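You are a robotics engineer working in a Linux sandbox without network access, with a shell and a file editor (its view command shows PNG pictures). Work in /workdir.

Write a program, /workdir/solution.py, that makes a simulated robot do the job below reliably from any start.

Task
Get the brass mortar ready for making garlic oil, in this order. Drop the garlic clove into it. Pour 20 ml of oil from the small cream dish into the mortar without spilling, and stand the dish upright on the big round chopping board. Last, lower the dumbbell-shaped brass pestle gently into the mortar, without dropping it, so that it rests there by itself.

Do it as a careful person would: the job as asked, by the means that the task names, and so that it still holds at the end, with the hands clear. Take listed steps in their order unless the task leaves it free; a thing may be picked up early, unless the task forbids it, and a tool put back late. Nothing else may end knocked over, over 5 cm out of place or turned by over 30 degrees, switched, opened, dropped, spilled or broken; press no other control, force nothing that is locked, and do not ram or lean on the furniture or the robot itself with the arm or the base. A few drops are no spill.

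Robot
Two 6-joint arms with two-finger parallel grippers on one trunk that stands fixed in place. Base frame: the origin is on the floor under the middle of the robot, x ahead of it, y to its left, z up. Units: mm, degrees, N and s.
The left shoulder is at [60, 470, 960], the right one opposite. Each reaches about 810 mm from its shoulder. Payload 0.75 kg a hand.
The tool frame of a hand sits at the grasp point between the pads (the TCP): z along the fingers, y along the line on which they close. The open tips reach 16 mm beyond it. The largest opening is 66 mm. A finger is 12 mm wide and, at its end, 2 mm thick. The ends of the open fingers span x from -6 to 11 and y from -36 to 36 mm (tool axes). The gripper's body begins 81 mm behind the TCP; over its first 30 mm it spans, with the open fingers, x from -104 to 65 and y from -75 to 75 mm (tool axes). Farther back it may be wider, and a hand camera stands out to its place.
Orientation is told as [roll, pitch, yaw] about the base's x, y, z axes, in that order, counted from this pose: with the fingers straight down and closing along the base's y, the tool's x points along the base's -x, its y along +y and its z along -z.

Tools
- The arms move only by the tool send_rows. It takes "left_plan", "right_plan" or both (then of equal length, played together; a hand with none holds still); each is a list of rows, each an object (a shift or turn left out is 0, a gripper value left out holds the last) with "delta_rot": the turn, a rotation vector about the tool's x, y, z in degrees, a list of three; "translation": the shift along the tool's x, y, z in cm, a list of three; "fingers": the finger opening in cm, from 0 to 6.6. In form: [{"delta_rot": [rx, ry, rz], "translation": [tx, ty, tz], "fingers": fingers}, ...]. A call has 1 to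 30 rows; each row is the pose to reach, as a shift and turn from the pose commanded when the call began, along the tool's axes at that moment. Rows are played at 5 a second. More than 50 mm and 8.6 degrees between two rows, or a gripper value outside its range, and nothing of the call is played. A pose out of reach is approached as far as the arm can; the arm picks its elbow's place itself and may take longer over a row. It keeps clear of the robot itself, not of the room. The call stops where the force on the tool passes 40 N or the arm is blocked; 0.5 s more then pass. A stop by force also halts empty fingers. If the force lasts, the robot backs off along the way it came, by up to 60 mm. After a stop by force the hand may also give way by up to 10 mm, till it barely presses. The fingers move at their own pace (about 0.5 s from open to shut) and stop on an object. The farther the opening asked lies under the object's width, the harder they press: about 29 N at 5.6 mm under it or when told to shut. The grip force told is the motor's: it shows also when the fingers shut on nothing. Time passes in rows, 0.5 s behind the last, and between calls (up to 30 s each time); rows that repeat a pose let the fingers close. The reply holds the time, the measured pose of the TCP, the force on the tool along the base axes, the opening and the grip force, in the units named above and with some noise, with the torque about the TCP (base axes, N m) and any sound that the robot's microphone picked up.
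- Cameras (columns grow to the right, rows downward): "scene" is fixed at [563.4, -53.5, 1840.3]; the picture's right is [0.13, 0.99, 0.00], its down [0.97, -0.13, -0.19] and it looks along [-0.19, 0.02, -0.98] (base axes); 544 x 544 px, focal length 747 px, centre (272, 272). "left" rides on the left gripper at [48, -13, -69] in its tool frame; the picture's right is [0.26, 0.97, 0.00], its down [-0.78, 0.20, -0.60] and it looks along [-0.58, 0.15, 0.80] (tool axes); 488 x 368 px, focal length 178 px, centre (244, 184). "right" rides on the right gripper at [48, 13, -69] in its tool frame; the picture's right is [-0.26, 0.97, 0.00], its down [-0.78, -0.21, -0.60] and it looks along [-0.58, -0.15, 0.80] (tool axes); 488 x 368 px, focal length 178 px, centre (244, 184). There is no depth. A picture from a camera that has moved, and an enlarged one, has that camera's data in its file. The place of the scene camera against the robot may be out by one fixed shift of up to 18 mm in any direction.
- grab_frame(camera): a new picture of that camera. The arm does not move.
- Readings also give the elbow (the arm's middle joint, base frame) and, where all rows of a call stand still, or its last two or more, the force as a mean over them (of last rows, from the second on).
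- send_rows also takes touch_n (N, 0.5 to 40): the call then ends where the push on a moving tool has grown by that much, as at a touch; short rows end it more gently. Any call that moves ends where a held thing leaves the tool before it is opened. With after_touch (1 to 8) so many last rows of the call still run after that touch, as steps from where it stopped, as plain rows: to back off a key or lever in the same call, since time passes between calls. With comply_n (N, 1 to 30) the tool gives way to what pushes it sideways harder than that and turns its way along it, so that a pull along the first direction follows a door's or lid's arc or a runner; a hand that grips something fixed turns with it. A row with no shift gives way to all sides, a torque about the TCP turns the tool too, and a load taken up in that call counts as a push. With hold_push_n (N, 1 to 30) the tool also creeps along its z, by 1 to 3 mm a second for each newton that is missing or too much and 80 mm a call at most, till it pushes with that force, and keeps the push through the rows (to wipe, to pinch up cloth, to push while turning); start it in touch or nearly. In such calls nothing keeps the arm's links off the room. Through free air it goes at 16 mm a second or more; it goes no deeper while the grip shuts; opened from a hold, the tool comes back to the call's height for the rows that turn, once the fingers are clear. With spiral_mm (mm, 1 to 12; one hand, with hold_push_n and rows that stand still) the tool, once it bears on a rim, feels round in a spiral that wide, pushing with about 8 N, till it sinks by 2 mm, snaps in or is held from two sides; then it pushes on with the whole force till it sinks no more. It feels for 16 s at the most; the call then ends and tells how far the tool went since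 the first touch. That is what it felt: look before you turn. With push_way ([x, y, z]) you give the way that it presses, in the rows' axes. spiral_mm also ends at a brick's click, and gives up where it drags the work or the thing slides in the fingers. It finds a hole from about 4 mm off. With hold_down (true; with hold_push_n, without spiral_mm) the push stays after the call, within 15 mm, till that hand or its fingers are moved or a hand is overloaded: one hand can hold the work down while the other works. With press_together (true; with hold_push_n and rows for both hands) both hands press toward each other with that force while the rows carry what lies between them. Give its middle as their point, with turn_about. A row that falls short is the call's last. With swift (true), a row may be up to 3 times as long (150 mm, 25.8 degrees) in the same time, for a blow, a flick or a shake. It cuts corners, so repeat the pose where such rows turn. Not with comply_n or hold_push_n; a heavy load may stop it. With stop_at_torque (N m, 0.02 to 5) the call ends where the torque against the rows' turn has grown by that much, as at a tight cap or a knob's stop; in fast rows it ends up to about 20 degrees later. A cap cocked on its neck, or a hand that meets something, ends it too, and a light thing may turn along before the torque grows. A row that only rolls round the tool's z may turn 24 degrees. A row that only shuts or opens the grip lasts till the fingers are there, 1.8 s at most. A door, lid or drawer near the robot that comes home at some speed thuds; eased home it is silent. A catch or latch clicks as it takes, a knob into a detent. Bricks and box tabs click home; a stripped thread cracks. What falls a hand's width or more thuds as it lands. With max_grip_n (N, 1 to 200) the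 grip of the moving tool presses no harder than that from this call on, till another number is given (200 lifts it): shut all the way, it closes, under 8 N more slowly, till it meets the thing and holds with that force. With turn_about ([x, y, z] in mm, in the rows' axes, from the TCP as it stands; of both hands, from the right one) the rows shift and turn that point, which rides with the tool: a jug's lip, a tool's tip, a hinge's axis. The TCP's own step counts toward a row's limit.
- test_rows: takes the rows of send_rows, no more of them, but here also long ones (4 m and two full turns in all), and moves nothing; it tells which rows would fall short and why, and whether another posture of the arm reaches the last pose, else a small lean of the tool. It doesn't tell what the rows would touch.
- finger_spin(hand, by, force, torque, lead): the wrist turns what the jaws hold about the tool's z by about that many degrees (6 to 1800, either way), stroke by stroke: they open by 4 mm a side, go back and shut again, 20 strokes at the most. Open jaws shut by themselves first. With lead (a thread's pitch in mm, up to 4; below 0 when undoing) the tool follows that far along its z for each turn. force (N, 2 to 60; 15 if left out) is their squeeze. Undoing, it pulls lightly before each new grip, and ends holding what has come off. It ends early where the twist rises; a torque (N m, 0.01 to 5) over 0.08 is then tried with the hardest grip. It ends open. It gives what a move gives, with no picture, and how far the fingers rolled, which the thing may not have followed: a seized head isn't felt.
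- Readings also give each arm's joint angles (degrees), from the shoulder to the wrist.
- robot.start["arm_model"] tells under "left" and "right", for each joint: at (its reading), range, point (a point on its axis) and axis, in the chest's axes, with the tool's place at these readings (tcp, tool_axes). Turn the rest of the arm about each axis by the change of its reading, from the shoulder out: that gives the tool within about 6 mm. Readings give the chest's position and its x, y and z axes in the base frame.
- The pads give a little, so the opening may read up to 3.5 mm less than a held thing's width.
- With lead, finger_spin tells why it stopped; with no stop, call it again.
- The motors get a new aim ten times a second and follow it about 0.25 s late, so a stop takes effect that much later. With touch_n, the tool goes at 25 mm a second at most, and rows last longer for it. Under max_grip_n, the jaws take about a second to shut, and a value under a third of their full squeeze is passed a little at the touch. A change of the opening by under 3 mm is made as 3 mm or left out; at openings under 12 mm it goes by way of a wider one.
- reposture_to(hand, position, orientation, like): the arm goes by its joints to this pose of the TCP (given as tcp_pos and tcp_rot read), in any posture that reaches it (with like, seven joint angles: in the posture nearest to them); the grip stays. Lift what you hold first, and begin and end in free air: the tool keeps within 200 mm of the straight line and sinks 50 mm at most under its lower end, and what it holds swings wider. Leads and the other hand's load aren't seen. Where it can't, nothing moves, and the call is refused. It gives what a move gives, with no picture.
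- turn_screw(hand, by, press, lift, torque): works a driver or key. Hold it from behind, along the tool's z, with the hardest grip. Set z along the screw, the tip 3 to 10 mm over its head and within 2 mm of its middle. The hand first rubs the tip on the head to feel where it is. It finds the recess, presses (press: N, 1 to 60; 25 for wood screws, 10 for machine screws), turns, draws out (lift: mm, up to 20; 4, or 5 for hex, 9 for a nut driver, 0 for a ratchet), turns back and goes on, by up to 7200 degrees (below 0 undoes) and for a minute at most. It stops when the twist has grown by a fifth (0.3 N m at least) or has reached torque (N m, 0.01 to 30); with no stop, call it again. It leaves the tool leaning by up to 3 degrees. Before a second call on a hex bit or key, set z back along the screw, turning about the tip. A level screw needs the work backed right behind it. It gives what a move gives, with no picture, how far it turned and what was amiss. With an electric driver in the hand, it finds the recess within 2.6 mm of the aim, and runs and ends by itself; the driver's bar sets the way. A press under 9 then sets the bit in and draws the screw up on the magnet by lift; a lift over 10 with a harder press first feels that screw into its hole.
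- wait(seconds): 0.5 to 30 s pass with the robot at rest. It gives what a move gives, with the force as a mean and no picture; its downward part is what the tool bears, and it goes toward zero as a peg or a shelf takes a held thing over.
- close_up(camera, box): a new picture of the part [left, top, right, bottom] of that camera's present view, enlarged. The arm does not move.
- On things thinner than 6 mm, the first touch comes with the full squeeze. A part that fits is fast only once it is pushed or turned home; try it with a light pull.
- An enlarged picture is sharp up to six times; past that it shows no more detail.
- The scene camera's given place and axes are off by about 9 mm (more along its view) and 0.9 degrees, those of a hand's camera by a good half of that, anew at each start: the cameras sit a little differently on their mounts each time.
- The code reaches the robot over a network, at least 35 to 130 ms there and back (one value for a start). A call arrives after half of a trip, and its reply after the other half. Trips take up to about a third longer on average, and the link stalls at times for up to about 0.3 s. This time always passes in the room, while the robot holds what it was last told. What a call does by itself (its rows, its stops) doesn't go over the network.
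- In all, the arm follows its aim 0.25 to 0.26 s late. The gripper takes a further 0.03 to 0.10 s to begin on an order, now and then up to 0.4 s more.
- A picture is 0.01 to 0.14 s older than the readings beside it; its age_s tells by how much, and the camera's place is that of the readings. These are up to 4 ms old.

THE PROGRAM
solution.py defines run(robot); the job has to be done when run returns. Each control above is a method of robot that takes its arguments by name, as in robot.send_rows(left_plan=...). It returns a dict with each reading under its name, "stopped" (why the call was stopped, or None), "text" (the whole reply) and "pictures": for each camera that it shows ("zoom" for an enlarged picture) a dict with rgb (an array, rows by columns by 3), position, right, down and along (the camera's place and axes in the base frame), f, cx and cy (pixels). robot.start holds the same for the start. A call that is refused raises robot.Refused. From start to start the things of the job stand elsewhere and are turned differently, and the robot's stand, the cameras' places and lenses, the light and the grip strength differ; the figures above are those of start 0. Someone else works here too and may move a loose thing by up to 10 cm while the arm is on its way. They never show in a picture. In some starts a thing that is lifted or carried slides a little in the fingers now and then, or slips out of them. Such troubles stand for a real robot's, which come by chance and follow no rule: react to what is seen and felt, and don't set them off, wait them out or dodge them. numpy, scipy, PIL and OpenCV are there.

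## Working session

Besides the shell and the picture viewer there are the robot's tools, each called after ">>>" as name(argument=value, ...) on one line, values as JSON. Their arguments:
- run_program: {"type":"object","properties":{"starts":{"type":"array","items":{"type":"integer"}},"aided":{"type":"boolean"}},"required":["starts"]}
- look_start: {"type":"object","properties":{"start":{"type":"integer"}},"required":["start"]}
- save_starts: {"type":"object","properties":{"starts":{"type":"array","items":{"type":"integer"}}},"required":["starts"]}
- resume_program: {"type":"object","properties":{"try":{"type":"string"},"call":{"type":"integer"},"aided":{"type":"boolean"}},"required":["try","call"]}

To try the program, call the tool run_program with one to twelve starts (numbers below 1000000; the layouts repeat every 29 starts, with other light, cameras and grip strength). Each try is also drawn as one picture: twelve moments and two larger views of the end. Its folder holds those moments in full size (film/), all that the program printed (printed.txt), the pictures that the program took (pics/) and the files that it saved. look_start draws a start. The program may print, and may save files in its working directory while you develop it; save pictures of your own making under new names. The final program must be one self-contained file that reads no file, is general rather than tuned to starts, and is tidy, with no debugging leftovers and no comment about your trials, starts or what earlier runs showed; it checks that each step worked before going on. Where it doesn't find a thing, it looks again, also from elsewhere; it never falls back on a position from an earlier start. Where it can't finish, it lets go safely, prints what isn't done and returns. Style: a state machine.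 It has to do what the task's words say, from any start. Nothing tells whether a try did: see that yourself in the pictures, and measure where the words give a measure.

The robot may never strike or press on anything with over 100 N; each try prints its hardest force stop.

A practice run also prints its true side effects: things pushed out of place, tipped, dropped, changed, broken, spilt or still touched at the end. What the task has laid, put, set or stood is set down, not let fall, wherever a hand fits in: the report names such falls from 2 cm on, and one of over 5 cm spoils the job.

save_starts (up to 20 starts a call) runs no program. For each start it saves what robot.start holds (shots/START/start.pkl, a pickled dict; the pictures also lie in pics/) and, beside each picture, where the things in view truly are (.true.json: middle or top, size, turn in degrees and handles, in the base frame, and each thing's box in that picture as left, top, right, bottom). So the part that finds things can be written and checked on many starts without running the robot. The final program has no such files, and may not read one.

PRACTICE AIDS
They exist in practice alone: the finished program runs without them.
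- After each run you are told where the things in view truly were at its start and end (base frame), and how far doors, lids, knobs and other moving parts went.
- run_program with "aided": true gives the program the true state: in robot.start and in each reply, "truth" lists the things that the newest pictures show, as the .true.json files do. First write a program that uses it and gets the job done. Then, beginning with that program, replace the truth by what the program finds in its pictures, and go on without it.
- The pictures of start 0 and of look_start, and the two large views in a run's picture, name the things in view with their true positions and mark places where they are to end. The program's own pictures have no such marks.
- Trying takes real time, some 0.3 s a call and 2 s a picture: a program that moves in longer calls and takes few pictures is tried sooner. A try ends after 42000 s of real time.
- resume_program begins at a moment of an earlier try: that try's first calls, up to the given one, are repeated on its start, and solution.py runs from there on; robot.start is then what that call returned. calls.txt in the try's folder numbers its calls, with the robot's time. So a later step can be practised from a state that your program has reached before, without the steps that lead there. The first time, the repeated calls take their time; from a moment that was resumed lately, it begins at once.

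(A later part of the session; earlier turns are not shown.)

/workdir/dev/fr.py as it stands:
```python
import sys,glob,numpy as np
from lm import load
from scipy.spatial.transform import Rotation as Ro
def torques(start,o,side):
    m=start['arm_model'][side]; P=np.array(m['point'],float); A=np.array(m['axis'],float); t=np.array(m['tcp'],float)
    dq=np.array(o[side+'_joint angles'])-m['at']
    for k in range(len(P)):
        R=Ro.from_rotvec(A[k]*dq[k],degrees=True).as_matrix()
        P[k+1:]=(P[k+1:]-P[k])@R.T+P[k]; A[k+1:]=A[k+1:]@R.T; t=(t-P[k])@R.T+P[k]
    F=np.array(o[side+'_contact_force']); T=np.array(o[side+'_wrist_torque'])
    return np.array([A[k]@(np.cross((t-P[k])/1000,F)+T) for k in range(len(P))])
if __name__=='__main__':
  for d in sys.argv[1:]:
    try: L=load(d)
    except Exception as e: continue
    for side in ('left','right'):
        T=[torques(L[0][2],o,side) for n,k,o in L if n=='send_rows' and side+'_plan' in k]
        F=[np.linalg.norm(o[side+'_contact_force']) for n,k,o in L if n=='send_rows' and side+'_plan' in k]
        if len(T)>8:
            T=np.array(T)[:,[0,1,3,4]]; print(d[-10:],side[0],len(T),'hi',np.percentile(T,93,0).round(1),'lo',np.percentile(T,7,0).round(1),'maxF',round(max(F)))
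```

```bash
cd /workdir; cat src/c_job.py
```

```text
# -------------------------------------------------------------------------------- workplace

USUAL_WORKTOP = Pose([550, 0, 850])
MOVED_AT_MOST = 140.0
LOOKOUTS = ((50, 380, 170), (22, 340, 170), (58, 480, 150))
COMFORTABLE, FAIR = 12.0, 8.0


def around(model, pose, margin=1.3):
    """Points that frame a thing for an enlarged picture."""
    middle = model.hull.mean(0)
    return pose.outer(middle + (model.hull - middle) * margin)


class Workplace:
    """Knows where the things are, looks for them, and takes the hands round them."""

    def __init__(self, robot):
        self.left, self.right = Arm(robot, "left"), Arm(robot, "right")
        self.scene = Camera(robot, "scene")
        self.places = {}

    def other(self, arm):
        return self.right if arm is self.left else self.left

    def ground(self, model, points):
        """The height of a thing that rests at these points, on the board or beside it."""
        board = self.places[BOARD].p
        return board[2] - model.foot + BOARD.top * (flat_distance(points, board) < BOARD.radius)

    def free_ground(self, model, points):
        """The same, but NaN where the mortar or the dish stands."""
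        heights = self.ground(model, points)
        for other in {MORTAR, DISH} & set(self.places) if model in (CLOVE, PESTLE) else ():
            heights[flat_distance(points, self.places[other].p) < other.radius] = math.nan
        return heights

    def spot(self, camera, model, guess, reach):
        """Seeks a thing in a camera's whole picture and makes sure of it in an enlarged one."""
        rough = [guess]
        if reach > 15:
            ground = None if model is BOARD else partial(self.free_ground, model)
            rough = [pose for merit, pose in matches(camera.view(), model, guess, reach, ground)[:3] if merit > 0.33]
        sure = (find(camera.view(around(model, pose)), model, [pose], 12) for pose in rough)
        return next(filter(None, sure), None)

    def remember(self, camera, model, pose):
        if camera is self.scene and model is not BOARD:
            pose = Pose([*pose.p[:2], self.ground(model, pose.p)], pose.upright().R)
        elif camera is not self.scene and model is not CLOVE:
            pose = camera.level(pose)
        self.places[model] = pose.upright()
        return self.places[model]

    def search(self, model, arm, cameras=None, reaches=(500,)):
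        """Seeks a thing all over the worktop, from one lookout of a free arm after another."""
        guess = self.places.get(BOARD, USUAL_WORKTOP)
        scout = self.other(arm) if arm.held else arm
        for lookout in (None, *LOOKOUTS):
            if lookout:
                self.travel(scout, scout.post(*lookout))
            for reach, camera in itertools.product(reaches, cameras or (self.scene, scout)):
                pose = self.spot(camera, model, guess, reach)
                if pose:
                    self.remember(camera, model, pose)
                    if scout is not arm:
                        self.park(scout)
                    return self.places[model]
        raise Setback(f"the {model.name} is nowhere to be seen")

    def place(self, model, arm):
        return self.places.get(model) or self.search(model, arm)

    def recheck(self, model, arm):
        """A thing's place as the scene camera shows it now, else as it was last seen."""
        before = self.place(model, arm)
        pose = (self.spot(self.scene, model, before, 15)
                or self.spot(self.scene, model, before, MOVED_AT_MOST))
        return self.remember(self.scene, model, pose) if pose else before

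    def sight(self, arm, model, reach=12):
        """Fits a thing anew by a hand's camera; it is a setback if it is not about where it was."""
        before = self.places[model]
        pose = self.spot(arm, model, before, reach) or self.spot(arm, model, before, MOVED_AT_MOST)
        if not pose:
            del self.places[model]
            raise Setback(f"the {model.name} is not to be seen where it was")
        if flat_distance(self.remember(arm, model, pose).p, before.p) > reach + 8:
            raise Setback(f"the {model.name} has been moved")
        return self.places[model]

    def clearance(self, arm, pose, spared):
        """The gap between a hand at this pose, with its load, and the things not spared."""
        points = pose.outer(np.vstack([HAND_BODY, grid([3], [-33, 0, 33], [16, -30])]))
        if arm.held:
            points = np.vstack([points, (pose @ arm.in_hand).outer(arm.held.hull)])
        return min((np.maximum(flat_distance(points, place.p) - model.radius,
                               points[:, 2] - place.p[2] - model.top).min()
                    for model, place in self.places.items() if model not in spared), default=math.inf)

    def comfort(self, arm, *poses, spared=()):
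        """How far the worst of the poses is from both the arm's limits and the things."""
        return min(min(COMFORTABLE, arm.ease(pose), self.clearance(arm, pose, spared) / 2) for pose in poses)

    def travel(self, arm, goal, tolerance=None, **options):
        """Goes to the goal by the simplest comfortable one of some ways round the things."""
        start = arm.pose
        back = -heading(arm.bearing((start.p + goal.p) / 2))
        top = max(start.p[2], goal.p[2])
        ways = [[goal]]
        for away, up, shares in itertools.product((0, 50, 100), (0, 45, 90), ((0.5,), (0, 0.6), (0.4, 1), (0, 1))):
            stops = [start.toward(goal, share).shifted(back * away) for share in shares]
            ways.append([Pose([*stop.p[:2], top + up], stop.R) for stop in stops] + [goal])

        def cost(way):
            total = 0.0
            for a, b in zip([start] + way, way):
                length = np.linalg.norm(b.p - a.p) + 20
                for share in (np.arange(7) + 0.5) / 7:
                    total += length * (1 + (COMFORTABLE - self.comfort(arm, a.toward(b, share))) ** 2 / 15)
            return total

        for pose in min(ways, key=cost)[:-1]:
            arm.go(pose, **options)
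        arm.go(goal, tolerance, **options)

    def park(self, arm):
        self.travel(arm, arm.post(27, 270, 170))

    def back_off(self, arm):
        """Draws an empty hand up and away from whatever it is near."""
        if arm.pose.p[2] < self.places.get(BOARD, USUAL_WORKTOP).p[2] + 170:
            arm.go(arm.pose.shifted(UP * 45 - arm.pose.axis * 25), speed=50)
            arm.go(arm.pose.shifted(UP * 30 - arm.pose.axis * 50), speed=80)

    def put_back(self, arm):
        """Sets a hand's load down where it was taken."""
        spot = arm.taken_at
        self.travel(arm, arm.carrying(spot.shifted(UP * 25)), 8, speed=50, turn_speed=12)
        arm.touch_down()
        arm.release(min(arm.opening + 35, FULL_OPENING))

    def reach_for(self, arm, model, grips, standoff, stages):
        """Brings the open fingers round a thing by the first comfortable grip, looking on the way."""
        def start_of(grip):
            goal = grip(self.places[model])
            return goal @ Pose([0, 0, -stages[0][0]]), goal.shifted(UP * standoff[1] - goal.axis * standoff[0])

        grip = max(grips, key=lambda grip: self.comfort(arm, grip(self.places[model]), *start_of(grip),
                                                        spared=(model, BOARD)))
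        self.travel(arm, start_of(grip)[1], fingers=FULL_OPENING)
        arm.calibrate()
        self.sight(arm, model, 30)
        for back, opening in stages:
            arm.go(grip(self.places[model]) @ Pose([0, 0, -back]), 2.5 + back / 12, speed=70, fingers=opening)
            self.sight(arm, model)
        if np.linalg.norm(grip(self.places[model]).p - arm.pose.p) > 3.5:
            arm.go(grip(self.places[model]), 2.5, speed=40)
            self.sight(arm, model)
        return self.places.pop(model)


# -------------------------------------------------------------------------------------- job

RETRIES = 5
DOSE, DOSE_SLACK = 20.0, 1.7
GAUGE_SCALE = 0.95
DISH_LEAN = 29.5


def clove_grip(azimuth, lean, clove):
    """Fingers on both flanks of the clove, their tips just off the surface it lies on."""
    axes = leaning(azimuth + np.clip(wrapped(azimuth_of(clove.R[:, 0]) - azimuth, 180), -20, 20), lean)
    return Pose(clove.p - axes @ (FINGER_MIDDLE + [0, 0, 13.5]), axes)


def dish_grip(azimuth, dish):
    """A pinch on the near wall, slanted a little so that the camera looks into the dish."""
    axes = leaning(azimuth, DISH_LEAN, 90) @ turn([0, 12, 0])
    return Pose(dish.p - heading(azimuth) * 45 - axes @ (FINGER_MIDDLE + [0, 0, 1.5]), axes)


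def pestle_grip(azimuth, lean, pestle):
    """Fingers round the shaft, above its centre of weight and under the knob."""
    axes = leaning(azimuth, lean)
    return Pose(pestle.p + UP * 112 - axes @ (FINGER_MIDDLE + [0, 0, 3]), axes)


def tilt_that_leaves(volume):
    tilts = np.arange(60.0, 0, -1)
    left = [Oil.brimming(turn([tilt, 0, 0]) @ UP).volume for tilt in tilts]
    return float(np.interp(volume, left, tilts))


def nearest_first(reach, step):
    return sorted(steps(reach, step), key=abs)


@dataclass
class PouringWay:
    """Where the hand points, to which side of that the oil runs, and how far short of the middle."""
    azimuth: float
    side: float
    short: float


class State(Enum):
    SURVEY = "find the things"
    PICK_CLOVE = "pick up the clove"
    DROP_CLOVE = "drop the clove into the mortar"
    CHECK_CLOVE = "see the clove in the mortar"
    PICK_DISH = "pick up the dish"
    POUR = "pour the oil into the mortar"
    SET_DISH = "stand the dish on the board"
    CHECK_DISH = "see the dish on the board"
    PICK_PESTLE = "pick up the pestle"
    SET_PESTLE = "lower the pestle into the mortar"
    CHECK_PESTLE = "see the pestle rest in the mortar"
    DONE = ""


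WHILE_HOLDING = {CLOVE: State.DROP_CLOVE, DISH: State.POUR, PESTLE: State.SET_PESTLE}
WITH_EMPTY_HANDS = {State.DROP_CLOVE: State.CHECK_CLOVE, State.CHECK_CLOVE: State.PICK_CLOVE,
                    State.POUR: State.PICK_DISH, State.SET_DISH: State.CHECK_DISH,
                    State.CHECK_DISH: State.PICK_DISH, State.SET_PESTLE: State.CHECK_PESTLE,
                    State.CHECK_PESTLE: State.PICK_PESTLE}


class Job(Workplace):
    """Each state has a method of its name, which gives the next state or raises a Setback."""

    def __init__(self, robot):
        super().__init__(robot)
        self.troubles = (Setback, robot.Refused)
        self.clove_inside = None
        self.oil_poured, self.oil_left, self.tilt_bias, self.oil_ups = 0.0, None, 0.0, []

    def work(self):
        state, setbacks = State.SURVEY, Counter()
        while state is not State.DONE:
            try:
                state = getattr(self, state.name.lower())()
            except self.troubles as trouble:
                print(f"Could not {state.value}: {trouble}.")
                setbacks[state] += 1
                if setbacks[state] > RETRIES:
                    return self.give_up(state)
                state = self.recover(state)
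        print(f"Done: the mortar holds the clove, {self.oil_poured:.1f} ml of oil and the pestle.")

    def recover(self, state):
        """The state to go on from after a setback."""
        held = self.left.held or self.right.held
        if held:
            return WHILE_HOLDING[held]
        for arm in (self.left, self.right):
            with suppress(*self.troubles):
                self.back_off(arm)
        return WITH_EMPTY_HANDS.get(state, state)

    def give_up(self, state):
        for arm in (self.left, self.right):
            for _ in range(2):
                with suppress(*self.troubles):
                    if arm.held:
                        self.put_back(arm)
                    self.back_off(arm)
        states = list(State)
        print("Not done:", "; ".join(left.value for left in states[states.index(state):-1]) + ".")

    def survey(self):
        for model in (BOARD, MORTAR, DISH, PESTLE):
            self.place(model, self.right)
        arm, mortar = self.left, self.places[MORTAR]
        azimuth = arm.bearing(mortar.p)
        self.travel(arm, Pose(mortar.p - heading(azimuth) * 190 + UP * 165, leaning(azimuth, 15)),
                    fingers=FULL_OPENING)
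        arm.calibrate()
        mortar = self.recheck(MORTAR, arm)
        shift = self.sight(arm, MORTAR, 60).p - mortar.p
        self.scene.shift += shift
        for model in (BOARD, DISH, PESTLE):
            self.places[model] = self.places[model].shifted(shift)
        return State.PICK_CLOVE

    # -- the clove

    def pick_clove(self):
        arm = self.left
        clove = self.search(CLOVE, arm, (arm, self.scene), (BOARD.radius, BOARD.radius + MOVED_AT_MOST))
        along = azimuth_of(clove.R[:, 0])
        ends = sorted((along, along + 180), key=lambda end: abs(wrapped(end - arm.bearing(clove.p))))
        grips = [partial(clove_grip, end, lean) for end in ends for lean in (25, 15, 5, -5, -15, -25)]
        arm.grasp(CLOVE, self.reach_for(arm, CLOVE, grips, (75, 0), [(30, 50), (0, 50)]), 7)
        arm.go(arm.pose.shifted(UP * 90), 12, speed=80)
        return State.DROP_CLOVE

    def drop_clove(self):
        arm = self.left
        azimuth = arm.bearing(self.place(MORTAR, arm).p)

        def over(lean, beyond, height):
            point = self.places[MORTAR].p + heading(azimuth) * beyond + UP * (MORTAR.top + height)
            return Pose(point - leaning(azimuth, lean) @ arm.in_hand.p, leaning(azimuth, lean))

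        stages = (-55, 65), (-10, 35), (15, 6)
        lean = max(range(33, 58, 3), key=lambda lean: self.comfort(
            arm, *[over(lean, *stage) for stage in stages], spared=(MORTAR,)))
        self.travel(arm, over(lean, *stages[0]), 12)
        self.sight(arm, MORTAR, 30)
        arm.go(over(lean, *stages[1]), 6, speed=80)
        self.sight(arm, MORTAR)
        arm.go(over(lean, *stages[2]), 4, speed=60)
        arm.release(34)
        arm.go(arm.pose.shifted(UP * 60 - heading(azimuth) * 30), speed=100)
        return State.CHECK_CLOVE

    def look_inside(self, camera):
        """Notes where the clove lies in the mortar; tells whether it was seen there."""
        view = camera.view(around(MORTAR, self.places[MORTAR], 1.2))
        mortar = find(view, MORTAR, [self.places[MORTAR]], 15)
        clove = mortar and find(view, CLOVE_ON_BRASS, [mortar @ Pose(UP * (MORTAR_FLOOR - CLOVE.foot))], 33)
        if clove:
            self.clove_inside = clove.shifted(-mortar.p)
        return bool(clove)

    def check_clove(self):
        arm = self.left
        mortar = self.place(MORTAR, arm)
        azimuth = arm.bearing(mortar.p)
        above = mortar.p - heading(azimuth) * 25 + UP * 140
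        views = [Pose(above, leaning(azimuth, lean, -90)) @ Pose([-15, 0, 0]) for lean in (35, 42, 49)]
        self.travel(arm, max(views, key=partial(self.comfort, arm)), fingers=FULL_OPENING)
        seen = self.look_inside(arm)
        self.park(arm)
        self.recheck(MORTAR, arm)
        if seen or self.look_inside(self.scene):
            return State.PICK_DISH
        raise Setback("the clove is not in the mortar")

    # -- the oil

    def pick_dish(self):
        arm = self.right
        self.recheck(PESTLE, arm)
        bearing = arm.bearing(self.recheck(DISH, arm).p)
        grips = [partial(dish_grip, bearing + turned) for turned in np.arange(-25, 50, 5)]
        dish = self.reach_for(arm, DISH, grips, (80, 40), [(45, FULL_OPENING), (20, 26), (0, 26)])
        arm.grasp(DISH, dish, FULL_GRIP)
        self.oil_left = None
        self.feel_dish()
        for rise in (45, 60):
            arm.go(arm.carrying(arm.load.upright().shifted(UP * rise)), 12, speed=40, turn_speed=10)
            self.feel_dish()
        for neighbour in (PESTLE, MORTAR):
            self.recheck(neighbour, arm)
        return State.POUR

    def feel_dish(self):
        """Looks how the dish lies in the fingers; gives the picture if it shows that clearly."""
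        arm = self.right
        view = arm.view(around(DISH, arm.load, 1.15), with_load=True)
        dish = find(view, HELD_DISH, [arm.load.turned(turn(arm.pose.axis * twist), arm.pose.p)
                                      for twist in (0, -11, 11)], 6)
        if dish:
            arm.in_hand = arm.pose.inverse() @ dish
        return dish and view

    def measure_oil(self):
        """The volume in the held dish once three looks agree on it; sets the hand level by it too."""
        arm, volumes = self.right, []
        for _ in range(8):
            arm.wait(1.2)
            view = self.feel_dish()
            oil = view and gauge(view, arm.load)
            if oil:
                self.oil_ups.append(arm.read.R @ arm.in_hand.R @ oil.up)
                arm.levelling = aligning(np.mean(self.oil_ups, 0), UP)
                volumes.append(oil.volume)
                if len(volumes) >= 3 and np.ptp(volumes[-3:]) < 1.6:
                    return np.mean(volumes[-3:])
        raise Setback("the level of the oil is not clear")

    def level_dish(self, azimuth):
        """The held dish's axes when it is upright and lies toward this azimuth from the fingers."""
        dish = (Pose(R=leaning(0, DISH_LEAN, 90)) @ self.right.in_hand).upright()
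        return turn(UP * (azimuth - azimuth_of(dish.p))) @ dish.R

    def pouring_pose(self, way, tilt):
        """The hand's pose with the dish tilted and its lip over the mortar."""
        arm, mortar = self.right, self.places[MORTAR]
        toward = heading(way.azimuth + way.side)
        dish = Pose(-toward * LIP_RADIUS, self.level_dish(way.azimuth))
        dish = dish.turned(turn(np.cross(UP, toward) * tilt), np.zeros(3))
        lift = MORTAR.top + 14 - dish.outer(DISH.hull)[:, 2].min()
        lip = mortar.p + toward * 4 - heading(arm.bearing(mortar.p)) * way.short + UP * lift
        return arm.carrying(dish.shifted(lip))

    def gauging_pose(self, way):
        """The hand's pose with the dish level and a little clear of where it pours."""
        return self.pouring_pose(replace(way, short=2 * way.short), 0).shifted(UP * 35)

    def tip(self, way, tilt):
        """Tilts the dish till no more runs out and rights it again; gives the tilt reached."""
        arm = self.right
        arm.glide(self.pouring_pose(way, tilt - 12).shifted(UP * 10), speed=40, turn_speed=12)
        self.feel_dish()
        arm.glide(self.pouring_pose(way, tilt - 2), speed=30, turn_speed=6)
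        for _ in range(5):
            if angle_between(arm.load.axis, UP) > tilt - 0.25:
                break
            arm.glide(self.pouring_pose(way, tilt), speed=20, turn_speed=3)
        arm.wait(2)
        reached = angle_between(arm.load.axis, UP)
        arm.glide(self.pouring_pose(way, tilt - 12).shifted(UP * 10), speed=40, turn_speed=12)
        return reached

    def pour(self):
        if self.oil_poured > DOSE - DOSE_SLACK:
            return State.SET_DISH
        arm = self.right
        bearing = arm.bearing(self.place(MORTAR, arm).p)
        ways = [PouringWay(bearing + turned, side, short)
                for short in (0, 7, 14, 21) for side in (90, 75, 105) for turned in nearest_first(40, 5)]
        way = max(ways, key=lambda way: min(FAIR, self.comfort(
            arm, self.gauging_pose(way), self.pouring_pose(way, 10), self.pouring_pose(way, 33), spared=(MORTAR,))))
        self.travel(arm, self.gauging_pose(way), speed=70, turn_speed=15)
        self.feel_dish()
        self.sight(arm, MORTAR, 30)
        reached, self.oil_ups = None, []
        for _ in range(10):
            arm.go(self.gauging_pose(way), 12, speed=40, turn_speed=12)
            self.sight(arm, MORTAR)
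            before, self.oil_left = self.oil_left, self.measure_oil()
            run_out = 0 if before is None else before - self.oil_left
            self.oil_poured += run_out * GAUGE_SCALE
            if self.oil_poured > DOSE - DOSE_SLACK:
                return State.SET_DISH
            if reached:
                self.tilt_bias = reached - tilt_that_leaves(self.oil_left) if run_out > 1 else self.tilt_bias + 0.6
            portion = 0.7 * (DOSE - self.oil_poured) / GAUGE_SCALE
            reached = self.tip(way, tilt_that_leaves(self.oil_left - portion) + self.tilt_bias)
        raise Setback("too little oil has run out")

    def set_dish(self):
        arm = self.right
        board, mortar = self.places[BOARD], self.place(MORTAR, arm)

        def over(spot, turned, height):
            return arm.carrying(Pose(spot + UP * height, self.level_dish(arm.bearing(spot) + turned)))

        spots = np.vstack([ring(radius, 0, 72)[0] for radius in (40, 70, 95, 110, 120, 130, 140)]) + board.p
        spots[:, 2] = mortar.p[2] - self.ground(MORTAR, mortar.p) + self.ground(DISH, board.p)
        spots = spots[flat_distance(spots, mortar.p) > MORTAR.radius + DISH.radius + 10]
        way = max(itertools.product(spots, nearest_first(20, 10)),
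                  key=lambda way: min(FAIR, self.comfort(arm, over(*way, 20), spared=(BOARD,))))
        self.travel(arm, over(*way, 45), speed=70, turn_speed=15)
        self.feel_dish()
        arm.go(over(*way, 18), 5, speed=40, turn_speed=15)
        self.feel_dish()
        arm.touch_down()
        self.feel_dish()
        if abs(arm.load.p[2] - way[0][2]) > 15:
            raise Setback("the dish has not come to rest at the height of the board")
        self.places[DISH] = arm.load.upright()
        arm.release(38)
        arm.go(arm.swung(arm.pose, 60).shifted(-arm.pose.axis * 15), speed=50)
        return State.CHECK_DISH

    def check_dish(self):
        arm = self.right
        guess = self.places.get(DISH)
        dish = guess and self.spot(arm, DISH_ON_PALE, guess, 12)
        self.park(arm)
        dish = dish or self.spot(self.scene, DISH_ON_PALE, self.places[BOARD], BOARD.radius)
        if not dish or flat_distance(dish.p, self.places[BOARD].p) > BOARD.radius - 20:
            self.places.pop(DISH, None)
            raise Setback("the dish is not standing on the board")
        self.places[DISH] = dish
        return State.PICK_PESTLE

    # -- the pestle

    def watch_mortar(self):
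        """Has the left hand look at the mortar from the side; gives how far it is from where it was."""
        arm = self.left
        before = self.place(MORTAR, self.right)
        azimuth = arm.bearing(before.p)
        post = Pose(before.p - heading(azimuth) * 170 + UP * 140, leaning(azimuth, 48))
        if np.linalg.norm(post.p - arm.pose.p) > 60:
            self.travel(arm, post, fingers=FULL_OPENING)
        return self.sight(arm, MORTAR, 40).p - before.p

    def pick_pestle(self):
        arm = self.right
        mortar = self.recheck(MORTAR, arm)
        self.look_inside(self.scene)
        azimuth = arm.bearing(mortar.p)
        short = mortar.shifted(UP * 45 - heading(azimuth) * 140)
        self.travel(arm, max((pestle_grip(azimuth, lean, short) for lean in (55, 50, 45, 40)),
                             key=partial(self.comfort, arm)), fingers=FULL_OPENING)
        mortar = self.sight(arm, MORTAR, 30)
        self.left.shift -= self.watch_mortar()
        self.places[MORTAR] = mortar
        pestle = self.recheck(PESTLE, arm)

        def ease(way):
            return min(18, *(arm.ease(pestle_grip(arm.bearing(end.p) + way[0], way[1], end))
                             for end in (pestle, mortar.shifted(UP * MORTAR_FLOOR))))

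        ways = sorted(itertools.product((0, -10, -20, 10, -30, 20), range(47, 69, 3)), key=ease, reverse=True)
        grips = [partial(pestle_grip, arm.bearing(pestle.p) + turned, lean) for turned, lean in ways[:12]]
        pestle = self.reach_for(arm, PESTLE, grips, (110, 0), [(50, FULL_OPENING), (0, FULL_OPENING)])
        arm.grasp(PESTLE, pestle, 7, FULL_GRIP)
        return State.SET_PESTLE

    def watch_pestle(self):
        """Looks from the side how the pestle hangs; between flat pads it cannot have gone sideways."""
        arm = self.right
        self.watch_mortar()
        across = arm.pose.R[:, 1]
        guesses = [arm.load.turned(turn(across * twist), arm.pose.p).shifted(UP * slid)
                   for twist in (0, -12, 12) for slid in (0, -10, 10, -20)]
        seen = find(self.left.view(around(PESTLE, arm.load, 1.6)), HELD_PESTLE, guesses, 12)
        if seen and abs((seen.p - arm.load.p) @ across) < 25:
            twist = turn_vector(aligning(arm.load.axis, seen.axis)) @ across
            foot = seen.p - across * ((seen.p - arm.load.p) @ across)
            arm.in_hand = arm.pose.inverse() @ Pose(foot, turn(across * twist) @ arm.load.R)

    def pestle_spot(self):
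        """The place on the mortar's floor nearest to its middle that keeps clear of the clove."""
        clove = self.clove_inside.outer(grid([-7, 0, 7], [0], [0]))
        offset = max(rings((0, 0), (4, 0), (8, 0), (12, 0)), key=lambda at: min(flat_distance(clove, at).min(), 37))
        return self.places[MORTAR].p + offset + UP * MORTAR_FLOOR

    def set_pestle(self):
        arm = self.right
        self.watch_mortar()
        clear = MORTAR.top - MORTAR_FLOOR + 32

        def over(height):
            spot = self.pestle_spot()
            axes = turn(UP * (arm.bearing(spot) - arm.bearing(arm.load.p))) @ arm.load.upright().R
            return arm.carrying(arm.swung(Pose(spot, axes), height))

        arm.lift(self.pestle_spot()[2] + clear + 12 - arm.load.p[2])
        arm.go(over(clear), speed=70, turn_speed=20)
        self.watch_pestle()
        arm.go(over(clear - 20), 9, speed=50)
        self.watch_pestle()
        arm.go(over(22), 6, speed=50)
        arm.touch_down()
        if arm.load.p[2] - self.pestle_spot()[2] > 30:
            raise Setback("the pestle has not gone down into the mortar")
        arm.release(FULL_OPENING)
        arm.go(arm.swung(arm.pose, 30).shifted(-heading(azimuth_of(arm.pose.axis)) * 130), speed=60)
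        return State.CHECK_PESTLE

    def handle_seen(self, arm):
        """Whether a hand's camera shows the pestle's handle rising out of the mortar, upright or leaning."""
        mortar = self.spot(arm, MORTAR, self.places[MORTAR], 40) or self.places[MORTAR]
        view = arm.view(mortar.outer(rings((125, 40), (50, 200))))
        view.mask(mortar.outer(MORTAR.hull))
        feet = [Pose(UP * MORTAR_FLOOR)]
        feet += [Pose(heading(azimuth) * out + UP * height, turn(heading(azimuth + 90) * lean))
                 for lean, out, height in ((36, 0, 24), (52, -30, 27)) for azimuth in range(0, 360, 20)]
        handles = (find(view, HANDLE, [mortar @ foot @ Pose(UP * HANDLE_START)], 21) for foot in feet)
        return any(handle and flat_distance(handle.p, mortar.p) < MORTAR.radius + 10 for handle in handles)

    def check_pestle(self):
        self.watch_mortar()
        seen = self.handle_seen(self.left) or self.handle_seen(self.right)
        for arm in (self.right, self.left):
            self.park(arm)
        if not seen:
            raise Setback("the pestle is not in the mortar")
        return State.DONE


def run(robot):
    Job(robot).work()
```

```bash
cd /workdir; cat dev/st2.py; cat dev/trace.py; cat dev/n.sh; ls runs | tail -20; cd dev; python3 st2.py 023_start35 170 185
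```

```text
from stress import *
from lm import load
from fr import torques
L=load('/workdir/runs/'+sys.argv[1])
class R: start=L[0][2]
arm=Arm(R,'right')
def sh(p):
    s=arm.span(p); return math.degrees(math.asin(s[2]/np.linalg.norm(s)))+arm.elbow(p)/2
cmd=arm.read
for i,(n,k,o) in enumerate(L):
    if n=='send_rows' and 'right_plan' in k:
        r=k['right_plan'][-1]; cmd=cmd@Pose(np.array(r['translation'])*10,turn(r['delta_rot']))
        arm.note(o)
        reset='commanded pose is now' in o['text']
        if i>=int(sys.argv[2]) and i<=int(sys.argv[3]):
            print(i,'lag sh %.1f el %.1f'%(sh(cmd)-sh(arm.read),arm.elbow(arm.read)-arm.elbow(cmd)),'el %.0f'%arm.elbow(arm.read),'tau',torques(L[0][2],o,'right')[[1,3]].round(1),'F %.0f'%np.linalg.norm(o['right_contact_force']),(cmd.p-arm.read.p).round(1),'RESET' if reset else '',{a:b for a,b in k.items() if 'plan' not in a})
        if reset or 'hold_push_n' in k: cmd=arm.read
if len(sys.argv)>4: print(L[int(sys.argv[4])][2]['text'])


# ---- development harness (not part of the final program)
import pickle as _pickle, time as _time, traceback as _tb
LOG=[]; NOTES=['']; VERBOSE=True
def say(*a):
    NOTES.append(' '.join(str(np.round(x,2).tolist()) if isinstance(x,(np.ndarray,float,np.floating)) else str(x) for x in a))
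class _Rec:
    def __init__(s,r): s._r=r; s.start=r.start; s.Refused=r.Refused; LOG.append(('start',{},r.start)); s.t=0; s.truth={t['name']:t for t in r.start.get('truth',[])}
    def __getattr__(s,n):
        def f(**k):
            o=getattr(s._r,n)(**k); LOG.append((n,k,o)); s.t=o.get('time',s.t)
            s.truth.update({t['name']:t for t in o.get('truth') or []})
            if n=='send_rows':
                h='left' if 'left_plan' in k else 'right'; last=k[h+'_plan'][-1]
                say(f'   #{len(LOG)-1} {h[0]} n{len(k[h+"_plan"])} d',np.round(np.array(last.get('translation',[0,0,0]))*10,1),'->',o[h+'_tcp_pos'],o[h+'_tcp_rot'],'F',o[h+'_contact_force'],'op',o[h+'_opening'],o[h+'_gripper_force'],'q',[round(q) for i,q in enumerate(o[h+'_joint angles']) if i!=2],o['stopped'] or '','t',o['time'])
            if n=='send_rows' and 'right_plan' in k and 15<o['right_opening']<25 and 'pestle' in s.truth: NOTES[-1]+=' TRUE %s %s'%(s.truth['pestle']['centre'],s.truth['pestle']['tilt']) # TRUTHLINE
            return o
        return f
MATCHES=[]
_matches=matches
def matches(view,model,guess,reach,*a):
    t=_time.process_time(); r=_matches(view,model,guess,reach,*a); m,p=r[0] if r else (0.,None)
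    key=f' ? #{len(LOG)-1} {model.name}'
    if NOTES[-1].startswith(key) and MATCHES[-1]['name']==model.name and m<=MATCHES[-1]['merit']: return r
    if NOTES[-1].startswith(key): NOTES.pop(); MATCHES.pop()
    say(f' ? #{len(LOG)-1}',model.name,'reach',reach,'merit',[round(float(x[0]),2) for x in r],*(() if p is None else (p.p.round(1),'moved',(p.p-guess.p).round(1),'tilt',angle_between(p.axis,UP))),'cpu',_time.process_time()-t)
    MATCHES.append(dict(i=len(LOG)-1,name=model.name,eye=view.eye,axes=view.axes,guess=(guess.p,guess.R),reach=reach,merit=m,pose=None if p is None else (p.p,p.R),pts=None if p is None else view.pixels(view.outline(model.shape,p)[0])))
    return r
_gauge=gauge
def gauge(view,dish,*a,**k):
    o=_gauge(view,dish,*a,**k)
    say(f' ~ #{len(LOG)-1} oil',*(('unclear',) if o is None else (o.volume,'dish tilt',angle_between(dish.axis,UP),'oil tilt',angle_between(o.up,UP),'off',angle_between(dish.R@o.up,UP))))
    MATCHES.append(dict(i=len(LOG)-1,name='oil',eye=view.eye,axes=view.axes,pose=(dish.p,dish.R),volume=o and o.volume,pts=None if o is None else view.pixels(dish.outer(o.shore(dish.inner(view.eye))[0]))))
    return o
_cal=Arm.calibrate
def _calibrate(s): _cal(s); say(' cal',s.side,s.camera.shift,float(s.camera_trust))
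Arm.calibrate=_calibrate
def _wrap(name):
    f=getattr(Job,name)
    def g(s):
        say('==',name)
        try: return f(s)
        except s.troubles as e: say('!!',e); raise
    setattr(Job,name,g)
for _s in list(State)[:-1]: _wrap(_s.name.lower())
_mo=Job.measure_oil
def _measure(s): v=_mo(s); say('OIL',v,'poured before',s.oil_poured,'bias',s.tilt_bias); return v
Job.measure_oil=_measure
_rel=Arm.release
def _release(s,o):
    if s.held: say('RELEASE',s.held.name,s.load.p,'tilt',angle_between(s.load.axis,UP))
    _rel(s,o)
Arm.release=_release
_run=run
def run(robot):
    r=_Rec(robot); globals()['ROBOT']=r
    try: _run(r)
    except Exception: print(_tb.format_exc()); NOTES.append(_tb.format_exc())
    finally:
        _pickle.dump(LOG,open('log.pkl','wb')); _pickle.dump(MATCHES,open('matches.pkl','wb')); open('notes.txt','w').write('\n'.join(NOTES)+'\n')
#!/bin/bash
# compact notes of a run: n.sh RUNDIR [from-state]
sed -n "/== ${2:-survey}/,\$p" /workdir/runs/$1/notes.txt | sed -E 's/\.0([],])/\1/g; s/, /,/g; s/ cpu [0-9.]+//; s/^ +/ /' | cut -c1-${3:-190}
021_start14516
021_start17417
021_start20318
021_start23220
021_start26121
021_start29026
021_start2911
021_start31927
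021_start34828
021_start5812
021_start8714
022_start1
022_start2
022_start3
022_start5
022_start6
023_start17417
023_start3
023_start35
023_start6
171 lag sh 0.3 el 0.1 el 47 tau [-0.8  2.4] F 18 [0.6 0.1 4.9]  {}
173 lag sh 0.4 el -0.0 el 47 tau [-2.2 -0.2] F 7 [ 1.  -0.6  6. ]  {'max_grip_n': 7}
174 lag sh 0.5 el -0.1 el 47 tau [-1.8  0.7] F 11 [ 0.7 -0.7  6.2]  {'max_grip_n': 200}
177 lag sh 3.7 el 0.6 el 47 tau [8.9 4.8] F 14 [ 0.7 -0.8 52.1]  {}
178 lag sh 6.9 el 0.7 el 46 tau [15.5  4.9] F 37 [-2.4 -3.6 92.1]  {}
179 lag sh 10.0 el 1.4 el 46 tau [0.5 0.8] F 3 [ -8.1  -6.5 134.8] RESET {}
182 lag sh 3.0 el 0.9 el 46 tau [8.8 2.5] F 22 [-0.1  1.2 44.3]  {}
183 lag sh 6.1 el 0.9 el 45 tau [16.5  5.4] F 38 [-3.8 -2.2 81.9]  {}
184 lag sh 9.0 el 1.4 el 44 tau [ 0.5 -0.2] F 3 [ -9.1  -5.2 122.6] RESET {}
```

```bash
cd /workdir; ./dev/n.sh 023_start35 pick_pestle 260 | head -70; cat dev/fr.py | head -40; cd dev; python3 st2.py 023_start35 179 179 179
```

```text
== pick_pestle
 ? #151 mortar reach 12 merit [2.84] [542,36.2,869.7] moved [-12.7,-2.4,10.4] tilt 0.39
 ? #152 mortar reach 15 merit [2.84] [542.2,36,870.3] moved [0.2,-0.2,0.4] tilt 0.45
 ? #152 clove reach 33 merit [2.09] [522,47.5,894.8] moved [-20.3,11.3,0] tilt 0.45
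 #153 r n13 d [-222.3,187.2,174.3] -> [440.7,-71.6,1035.2] [1.3,-45.7,45.4] F [-11.1,-12.2,-2.6] op 65.8 0.1 q [46,11,92,2,31,-1]  t 205.5
 ? #154 mortar reach 30 merit [2.54] [558.5,37.4,850.6] moved [16.5,1.2,-19.3] tilt 0.22
 ? #155 mortar reach 12 merit [2.46] [555.8,35,852.9] moved [-2.7,-2.4,2.3] tilt 0.64
 #156 l n11 d [-140,-118.5,213.1] -> [425.8,153.7,990.8] [1.4,-49.2,-42.2] F [-10.7,8.2,-0.9] op 65.9 0.1 q [41,1,116,-2,14,2]  t 208.6
 ? #157 mortar reach 40 merit [1.67] [549.7,40.9,872.3] moved [-8.2,5.7,18] tilt 1.07
 ? #158 mortar reach 12 merit [1.58] [545.5,44.2,874] moved [-4.1,3.3,1.8] tilt 0.23
 ? #159 pestle reach 12 merit [1.25] [652.8,-108.6,852.2] moved [-0.2,-0.2,-1.7] tilt 0.29
 #160 r n5 d [-45.7,-59.8,-18.9] -> [496.2,-96.8,1079.4] [-1,-53.1,30] F [-11.5,-12.5,-6.2] op 65.8 0.0 q [45,12,86,-24,33,30]  t 210.8
 #161 r n5 d [30.1,-55.1,65.9] -> [555.2,-126.5,1022.1] [-1.2,-60.5,12.5] F [-4,-2.7,2.9] op 65.8 0.0 q [44,21,87,-64,31,77]  t 212.5
 cal right [-8.87,0.37,-0.47] 0.99
 ? #163 pestle reach 30 merit [1.98] [678.1,-111.4,855.3] moved [25.3,-2.7,1.4] tilt 2.07
 ? #164 pestle reach 12 merit [1.87] [673.2,-111.5,855.3] moved [-4.9,-0.1,-0] tilt 2.15
 #165 r n9 d [-7.4,-14.2,75.9] -> [624.8,-128.8,984.9] [1.5,-59.9,9.6] F [-16.8,-12.3,0.4] op 65.8 0.1 q [38,34,74,-58,27,70]  t 215.4
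 #166 r n2 d [-6.6,1.6,-1.5] -> [627.4,-126.4,989.4] [2.3,-60.6,9.3] F [-13.8,-10.1,0.3] op 65.8 0.0 q [38,34,74,-58,26,70]  t 216.4
 ? #167 pestle reach 12 merit [1.87] [667.3,-113.3,848.5] moved [-5,4.3,-5.7] tilt 0.66
 #168 r n6 d [0.9,5.2,48.4] -> [666.9,-113.4,967.5] [2.2,-60.6,9.5] F [-18.4,-14.5,0.2] op 65.8 0.0 q [36,44,60,-51,27,61]  t 218.3
 #169 r n1 d [2,0.7,1.6] -> [669,-113.3,965.6] [2.2,-60,9] F [-19,-15.2,0.1] op 65.8 0.1 q [36,44,58,-49,28,60]  t 219.1
 ? #170 pestle reach 12 merit [2.01] [665,-108.5,845.6] moved [-3.6,3.9,-3.3] tilt 0.8
 #171 r n2 d [5,4.8,-0.5] -> [666.4,-109.6,963.3] [2.2,-59.8,9.2] F [-13.2,-12.1,0.8] op 65.8 0.1 q [37,45,58,-49,29,60]  t 220.3
 ? #172 pestle reach 12 merit [1.98] [665.8,-108.9,846.2] moved [-0.9,-0.2,0.6] tilt 0.14
 #173 r n2 d [0,0,0] -> [666,-108.9,962.2] [1.9,-59.7,9.4] F [-4.8,-4.5,3.5] op 21.8 7.0 q [37,45,58,-49,29,60]  t 224.4 TRUE [655,-100,934] 0
 #174 r n2 d [0,0,0] -> [666.3,-108.8,962] [1.7,-59.6,9.9] F [-8,-6.5,2.8] op 21.4 23.3 q [37,45,58,-49,29,59]  t 225.4 TRUE [655,-100,934] 0
== set_pestle
 ? #175 mortar reach 40 merit [1.71] [560.9,32.8,853.3] moved [3,-2.3,-1] tilt 0.94
 ? #176 mortar reach 12 merit [1.67] [557.9,34.9,854.5] moved [-3,2.1,1.3] tilt 0.12
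 #177 r n7 d [-39.2,1,-22.6] -> [666,-108.8,961.4] [1.3,-59.4,10] F [4,2.9,-12.9] op 21.4 24.0 q [37,45,58,-49,29,59]  t 227.6 TRUE [655,-100,934] 0
 #178 r n7 d [-39.2,0.9,-22.7] -> [666.3,-107.7,966.5] [1.1,-59.8,9.8] F [23.5,18,-22.1] op 21.4 23.0 q [37,45,57,-49,30,59]  t 229.6 TRUE [656,-99,940] 1
 #179 r n7 d [-39.2,0.7,-22.7] -> [666.7,-108.1,968.7] [1,-60,9.7] F [-2.4,-1.9,-1] op 21.4 23.2 q [37,45,57,-49,30,60] stopped in row 2 (right hand): the force on the tool passed its limit at 40 N (the readings are from after the stop); the commanded pose is 
!! the right arm met too much force or was blocked
== set_pestle
 ? #180 mortar reach 40 merit [1.59] [561.1,32.3,853.4] moved [3,-2.7,-1.3] tilt 0.95
 ? #181 mortar reach 12 merit [1.68] [557.8,34.7,854.8] moved [-3.3,2.4,1.4] tilt 0.06
 #182 r n12 d [-39.2,0.6,-22.7] -> [666.7,-109.1,969.7] [0.7,-59.9,9.6] F [14.7,11.5,-12] op 21.4 23.7 q [37,45,57,-49,31,59]  t 233.6 TRUE [656,-100,943] 1
 #183 r n12 d [-39.1,0.5,-22.8] -> [667.7,-107.1,977.3] [0.4,-60.6,9.8] F [24.8,18.3,-22.9] op 21.4 23.6 q [37,45,56,-49,31,59]  t 236.6 TRUE [657,-99,951] 2
 #184 r n12 d [-39.2,0.2,-22.7] -> [668,-107.2,981.5] [0.5,-60.7,9.5] F [2.5,1.1,-0.8] op 21.4 23.4 q [37,45,55,-49,32,59] stopped in row 4 (right hand): the force on the tool passed its limit at 40 N (the readings are from after the stop); the commanded pose 
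!! the right arm met too much force or was blocked
== set_pestle
 ? #185 mortar reach 40 merit [1.66] [561.2,32.4,852.9] moved [3.5,-2.3,-1.7] tilt 1.11
 ? #186 mortar reach 12 merit [1.7] [557.6,35,854.5] moved [-3.6,2.6,1.6] tilt 0.1
 #187 r n19 d [-39.1,0.1,-22.9] -> [667.6,-107.3,981.9] [-0.1,-60.4,9.8] F [2.2,1.6,-13.5] op 21.4 23.5 q [37,45,55,-48,33,58]  t 242.6 TRUE [657,-99,955] 2
 #188 r n19 d [-38.9,-0.1,-23.1] -> [668.3,-108.5,987.5] [-0.2,-61.1,9.5] F [5,2.6,0.4] op 21.4 23.5 q [37,44,55,-49,33,59] stopped in row 14 (right hand): the force on the tool passed its limit at 40 N (the readings are from after the stop); the commanded pos
!! the right arm met too much force or was blocked
== set_pestle
 ? #189 mortar reach 40 merit [1.65] [561.4,32.4,852.9] moved [3.7,-2.7,-1.7] tilt 1.09
 ? #190 mortar reach 12 merit [1.74] [558.3,34.3,854.4] moved [-3.1,1.9,1.5] tilt 0.27
 #191 r n23 d [-39.1,-0.3,-22.9] -> [668.1,-108.5,989] [-0.8,-60.9,10] F [16.6,12.8,-10.6] op 21.4 23.7 q [38,44,54,-49,34,58]  t 251.2 TRUE [658,-100,962] 2
 #192 r n23 d [-38.9,-0.5,-23.1] -> [668.8,-108,997.7] [-0.8,-61.7,9.5] F [4.7,2.9,0.9] op 21.4 22.9 q [38,44,54,-49,34,58] stopped in row 18 (right hand): the force on the tool passed its limit at 40 N (the readings are from after the stop); the commanded pos
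!! the right arm met too much force or was blocked
== set_pestle
 ? #193 mortar reach 40 merit [1.72] [561,32.1,853.1] moved [3,-1.7,-1.4] tilt 1.12
 ? #194 mortar reach 12 merit [1.64] [557.5,34.6,854.7] moved [-3.5,2.5,1.5] tilt 0.33
 #195 r n23 d [-39,-0.7,-23] -> [668.5,-108.4,999] [-1,-61.7,9.3] F [10.3,7.2,-12.1] op 21.4 23.8 q [38,44,53,-50,35,58]  t 260.7 TRUE [659,-100,972] 3
 #196 r n23 d [-38.9,-0.9,-23.1] -> [669,-106.7,1009.3] [-1.1,-62.4,9.5] F [1.5,0.5,-0.6] op 21.4 23.6 q [38,44,52,-49,35,57] stopped in row 17 (right hand): the force on the tool passed its limit at 40 N (the readings are from after the stop); the commanded p
!! the right arm met too much force or was blocked
== set_pestle
 ? #197 mortar reach 40 merit [1.64] [562.2,31.8,852.2] moved [4.5,-3.3,-2.1] tilt 1.51
 ? #198 mortar reach 12 merit [1.59] [557.8,35.3,854.3] moved [-4.5,3.4,2.1] tilt 0.1
 #199 r n23 d [-38.9,-1.1,-23.1] -> [668.7,-106.9,1010.2] [-2,-62.1,10.1] F [4.3,2.6,-14.7] op 21.4 23.1 q [38,44,51,-49,36,57]  t 270.1 TRUE [660,-99,983] 3
 #200 r n23 d [-38.8,-1.5,-23.4] -> [669.2,-105,1021.9] [-1.5,-63.3,9.4] F [-0.9,-2.2,-0.6] op 21.4 23.7 q [38,44,50,-49,37,57] stopped in row 21 (right hand): the force on the tool passed its limit at 40 N (the readings are from after the stop); the commanded
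!! the right arm met too much force or was blocked
 #201 l n10 d [-34.8,0.9,-54.4] -> [413.5,163.3,1043.2] [1.2,-48.1,-42.2] F [0.2,1.3,-10.4] op 65.9 0.1 q [41,-5,112,-1,25,0]  t 277.2
 #202 l n7 d [-23.9,0.7,-70] -> [385.3,187.3,1107.5] [1.3,-48.3,-42.3] F [0.2,-2,-10.1] op 65.9 0.1 q [41,-14,109,-1,37,0]  t 279.2
 #203 r n18 d [31.6,-3.8,12.1] -> [665.4,-109,980.5] [1.7,-59.3,9.5] F [8.4,8.9,-0.1] op 21.4 23.4 q [37,44,56,-45,31,55]  t 283.6 TRUE [655,-100,953] 0
 #204 r n18 d [0,0,0] -> [664.3,-110.6,962.6] [2.5,-60.8,8.9] F [-4.8,-2.8,3] op 21.4 23.7 q [37,44,61,-53,27,64]  t 287.7 TRUE [653,-101,934] 0
 #205 r n9 d [0,0,0] -> [664.3,-110.5,962.6] [2.4,-60.8,9] F [0.3,1.3,4] op 21.4 23.0 q [37,44,61,-53,27,64]  t 290.1 TRUE [653,-101,934] 0
RELEASE pestle [665.37,-109.39,845.54] tilt 1.01
import sys,glob,numpy as np
from lm import load
from scipy.spatial.transform import Rotation as Ro
def torques(start,o,side):
    m=start['arm_model'][side]; P=np.array(m['point'],float); A=np.array(m['axis'],float); t=np.array(m['tcp'],float)
    dq=np.array(o[side+'_joint angles'])-m['at']
    for k in range(len(P)):
        R=Ro.from_rotvec(A[k]*dq[k],degrees=True).as_matrix()
        P[k+1:]=(P[k+1:]-P[k])@R.T+P[k]; A[k+1:]=A[k+1:]@R.T; t=(t-P[k])@R.T+P[k]
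    F=np.array(o[side+'_contact_force']); T=np.array(o[side+'_wrist_torque'])
    return np.array([A[k]@(np.cross((t-P[k])/1000,F)+T) for k in range(len(P))])
if __name__=='__main__':
  for d in sys.argv[1:]:
    try: L=load(d)
    except Exception as e: continue
    for side in ('left','right'):
        T=[torques(L[0][2],o,side) for n,k,o in L if n=='send_rows' and side+'_plan' in k]
        F=[np.linalg.norm(o[side+'_contact_force']) for n,k,o in L if n=='send_rows' and side+'_plan' in k]
        if len(T)>8:
            T=np.array(T)[:,[0,1,3,4]]; print(d[-10:],side[0],len(T),'hi',np.percentile(T,93,0).round(1),'lo',np.percentile(T,7,0).round(1),'maxF',round(max(F)))
179 lag sh 10.0 el 1.4 el 46 tau [0.5 0.8] F 3 [ -8.1  -6.5 134.8] RESET {}
time: 230.4
left_tcp_pos: [427.3, 150.9, 992.3]
left_tcp_rot: [1.4, -49.5, -42.3]
left_contact_force: [-2.8, 1.3, -2.2]
left_wrist_torque: [-0.24, -0.4, -0.02]
left_opening: 65.9
left_gripper_force: 0.0
left_joint angles: [41.2, 1.5, 0.0, 115.5, -2.1, 13.6, 1.3]
left_elbow: [110.9, 425.9, 1258.0]
right_tcp_pos: [666.7, -108.1, 968.7]
right_tcp_rot: [1.0, -60.0, 9.7]
right_contact_force: [-2.4, -1.9, -1.0]
right_wrist_torque: [0.23, -0.03, 0.17]
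right_opening: 21.4
right_gripper_force: 23.2
right_joint angles: [37.0, 44.7, 0.0, 57.3, -49.3, 30.2, 59.5]
right_elbow: [261.9, -316.7, 1131.0]
right joints allow a turn about the tool's z of: [110.0, -230.0]
chest position: [0.0, 0.1, 959.9]
chest axes: [[1.0, 0.0, -0.0001], [0.0, 1.0, 0.0], [0.0001, 0.0, 1.0]]
stops so far: 1, the hardest at 40 N
stopped in row 2 (right hand): the force on the tool passed its limit at 40 N (the readings are from after the stop); the commanded pose is now the measured one
```

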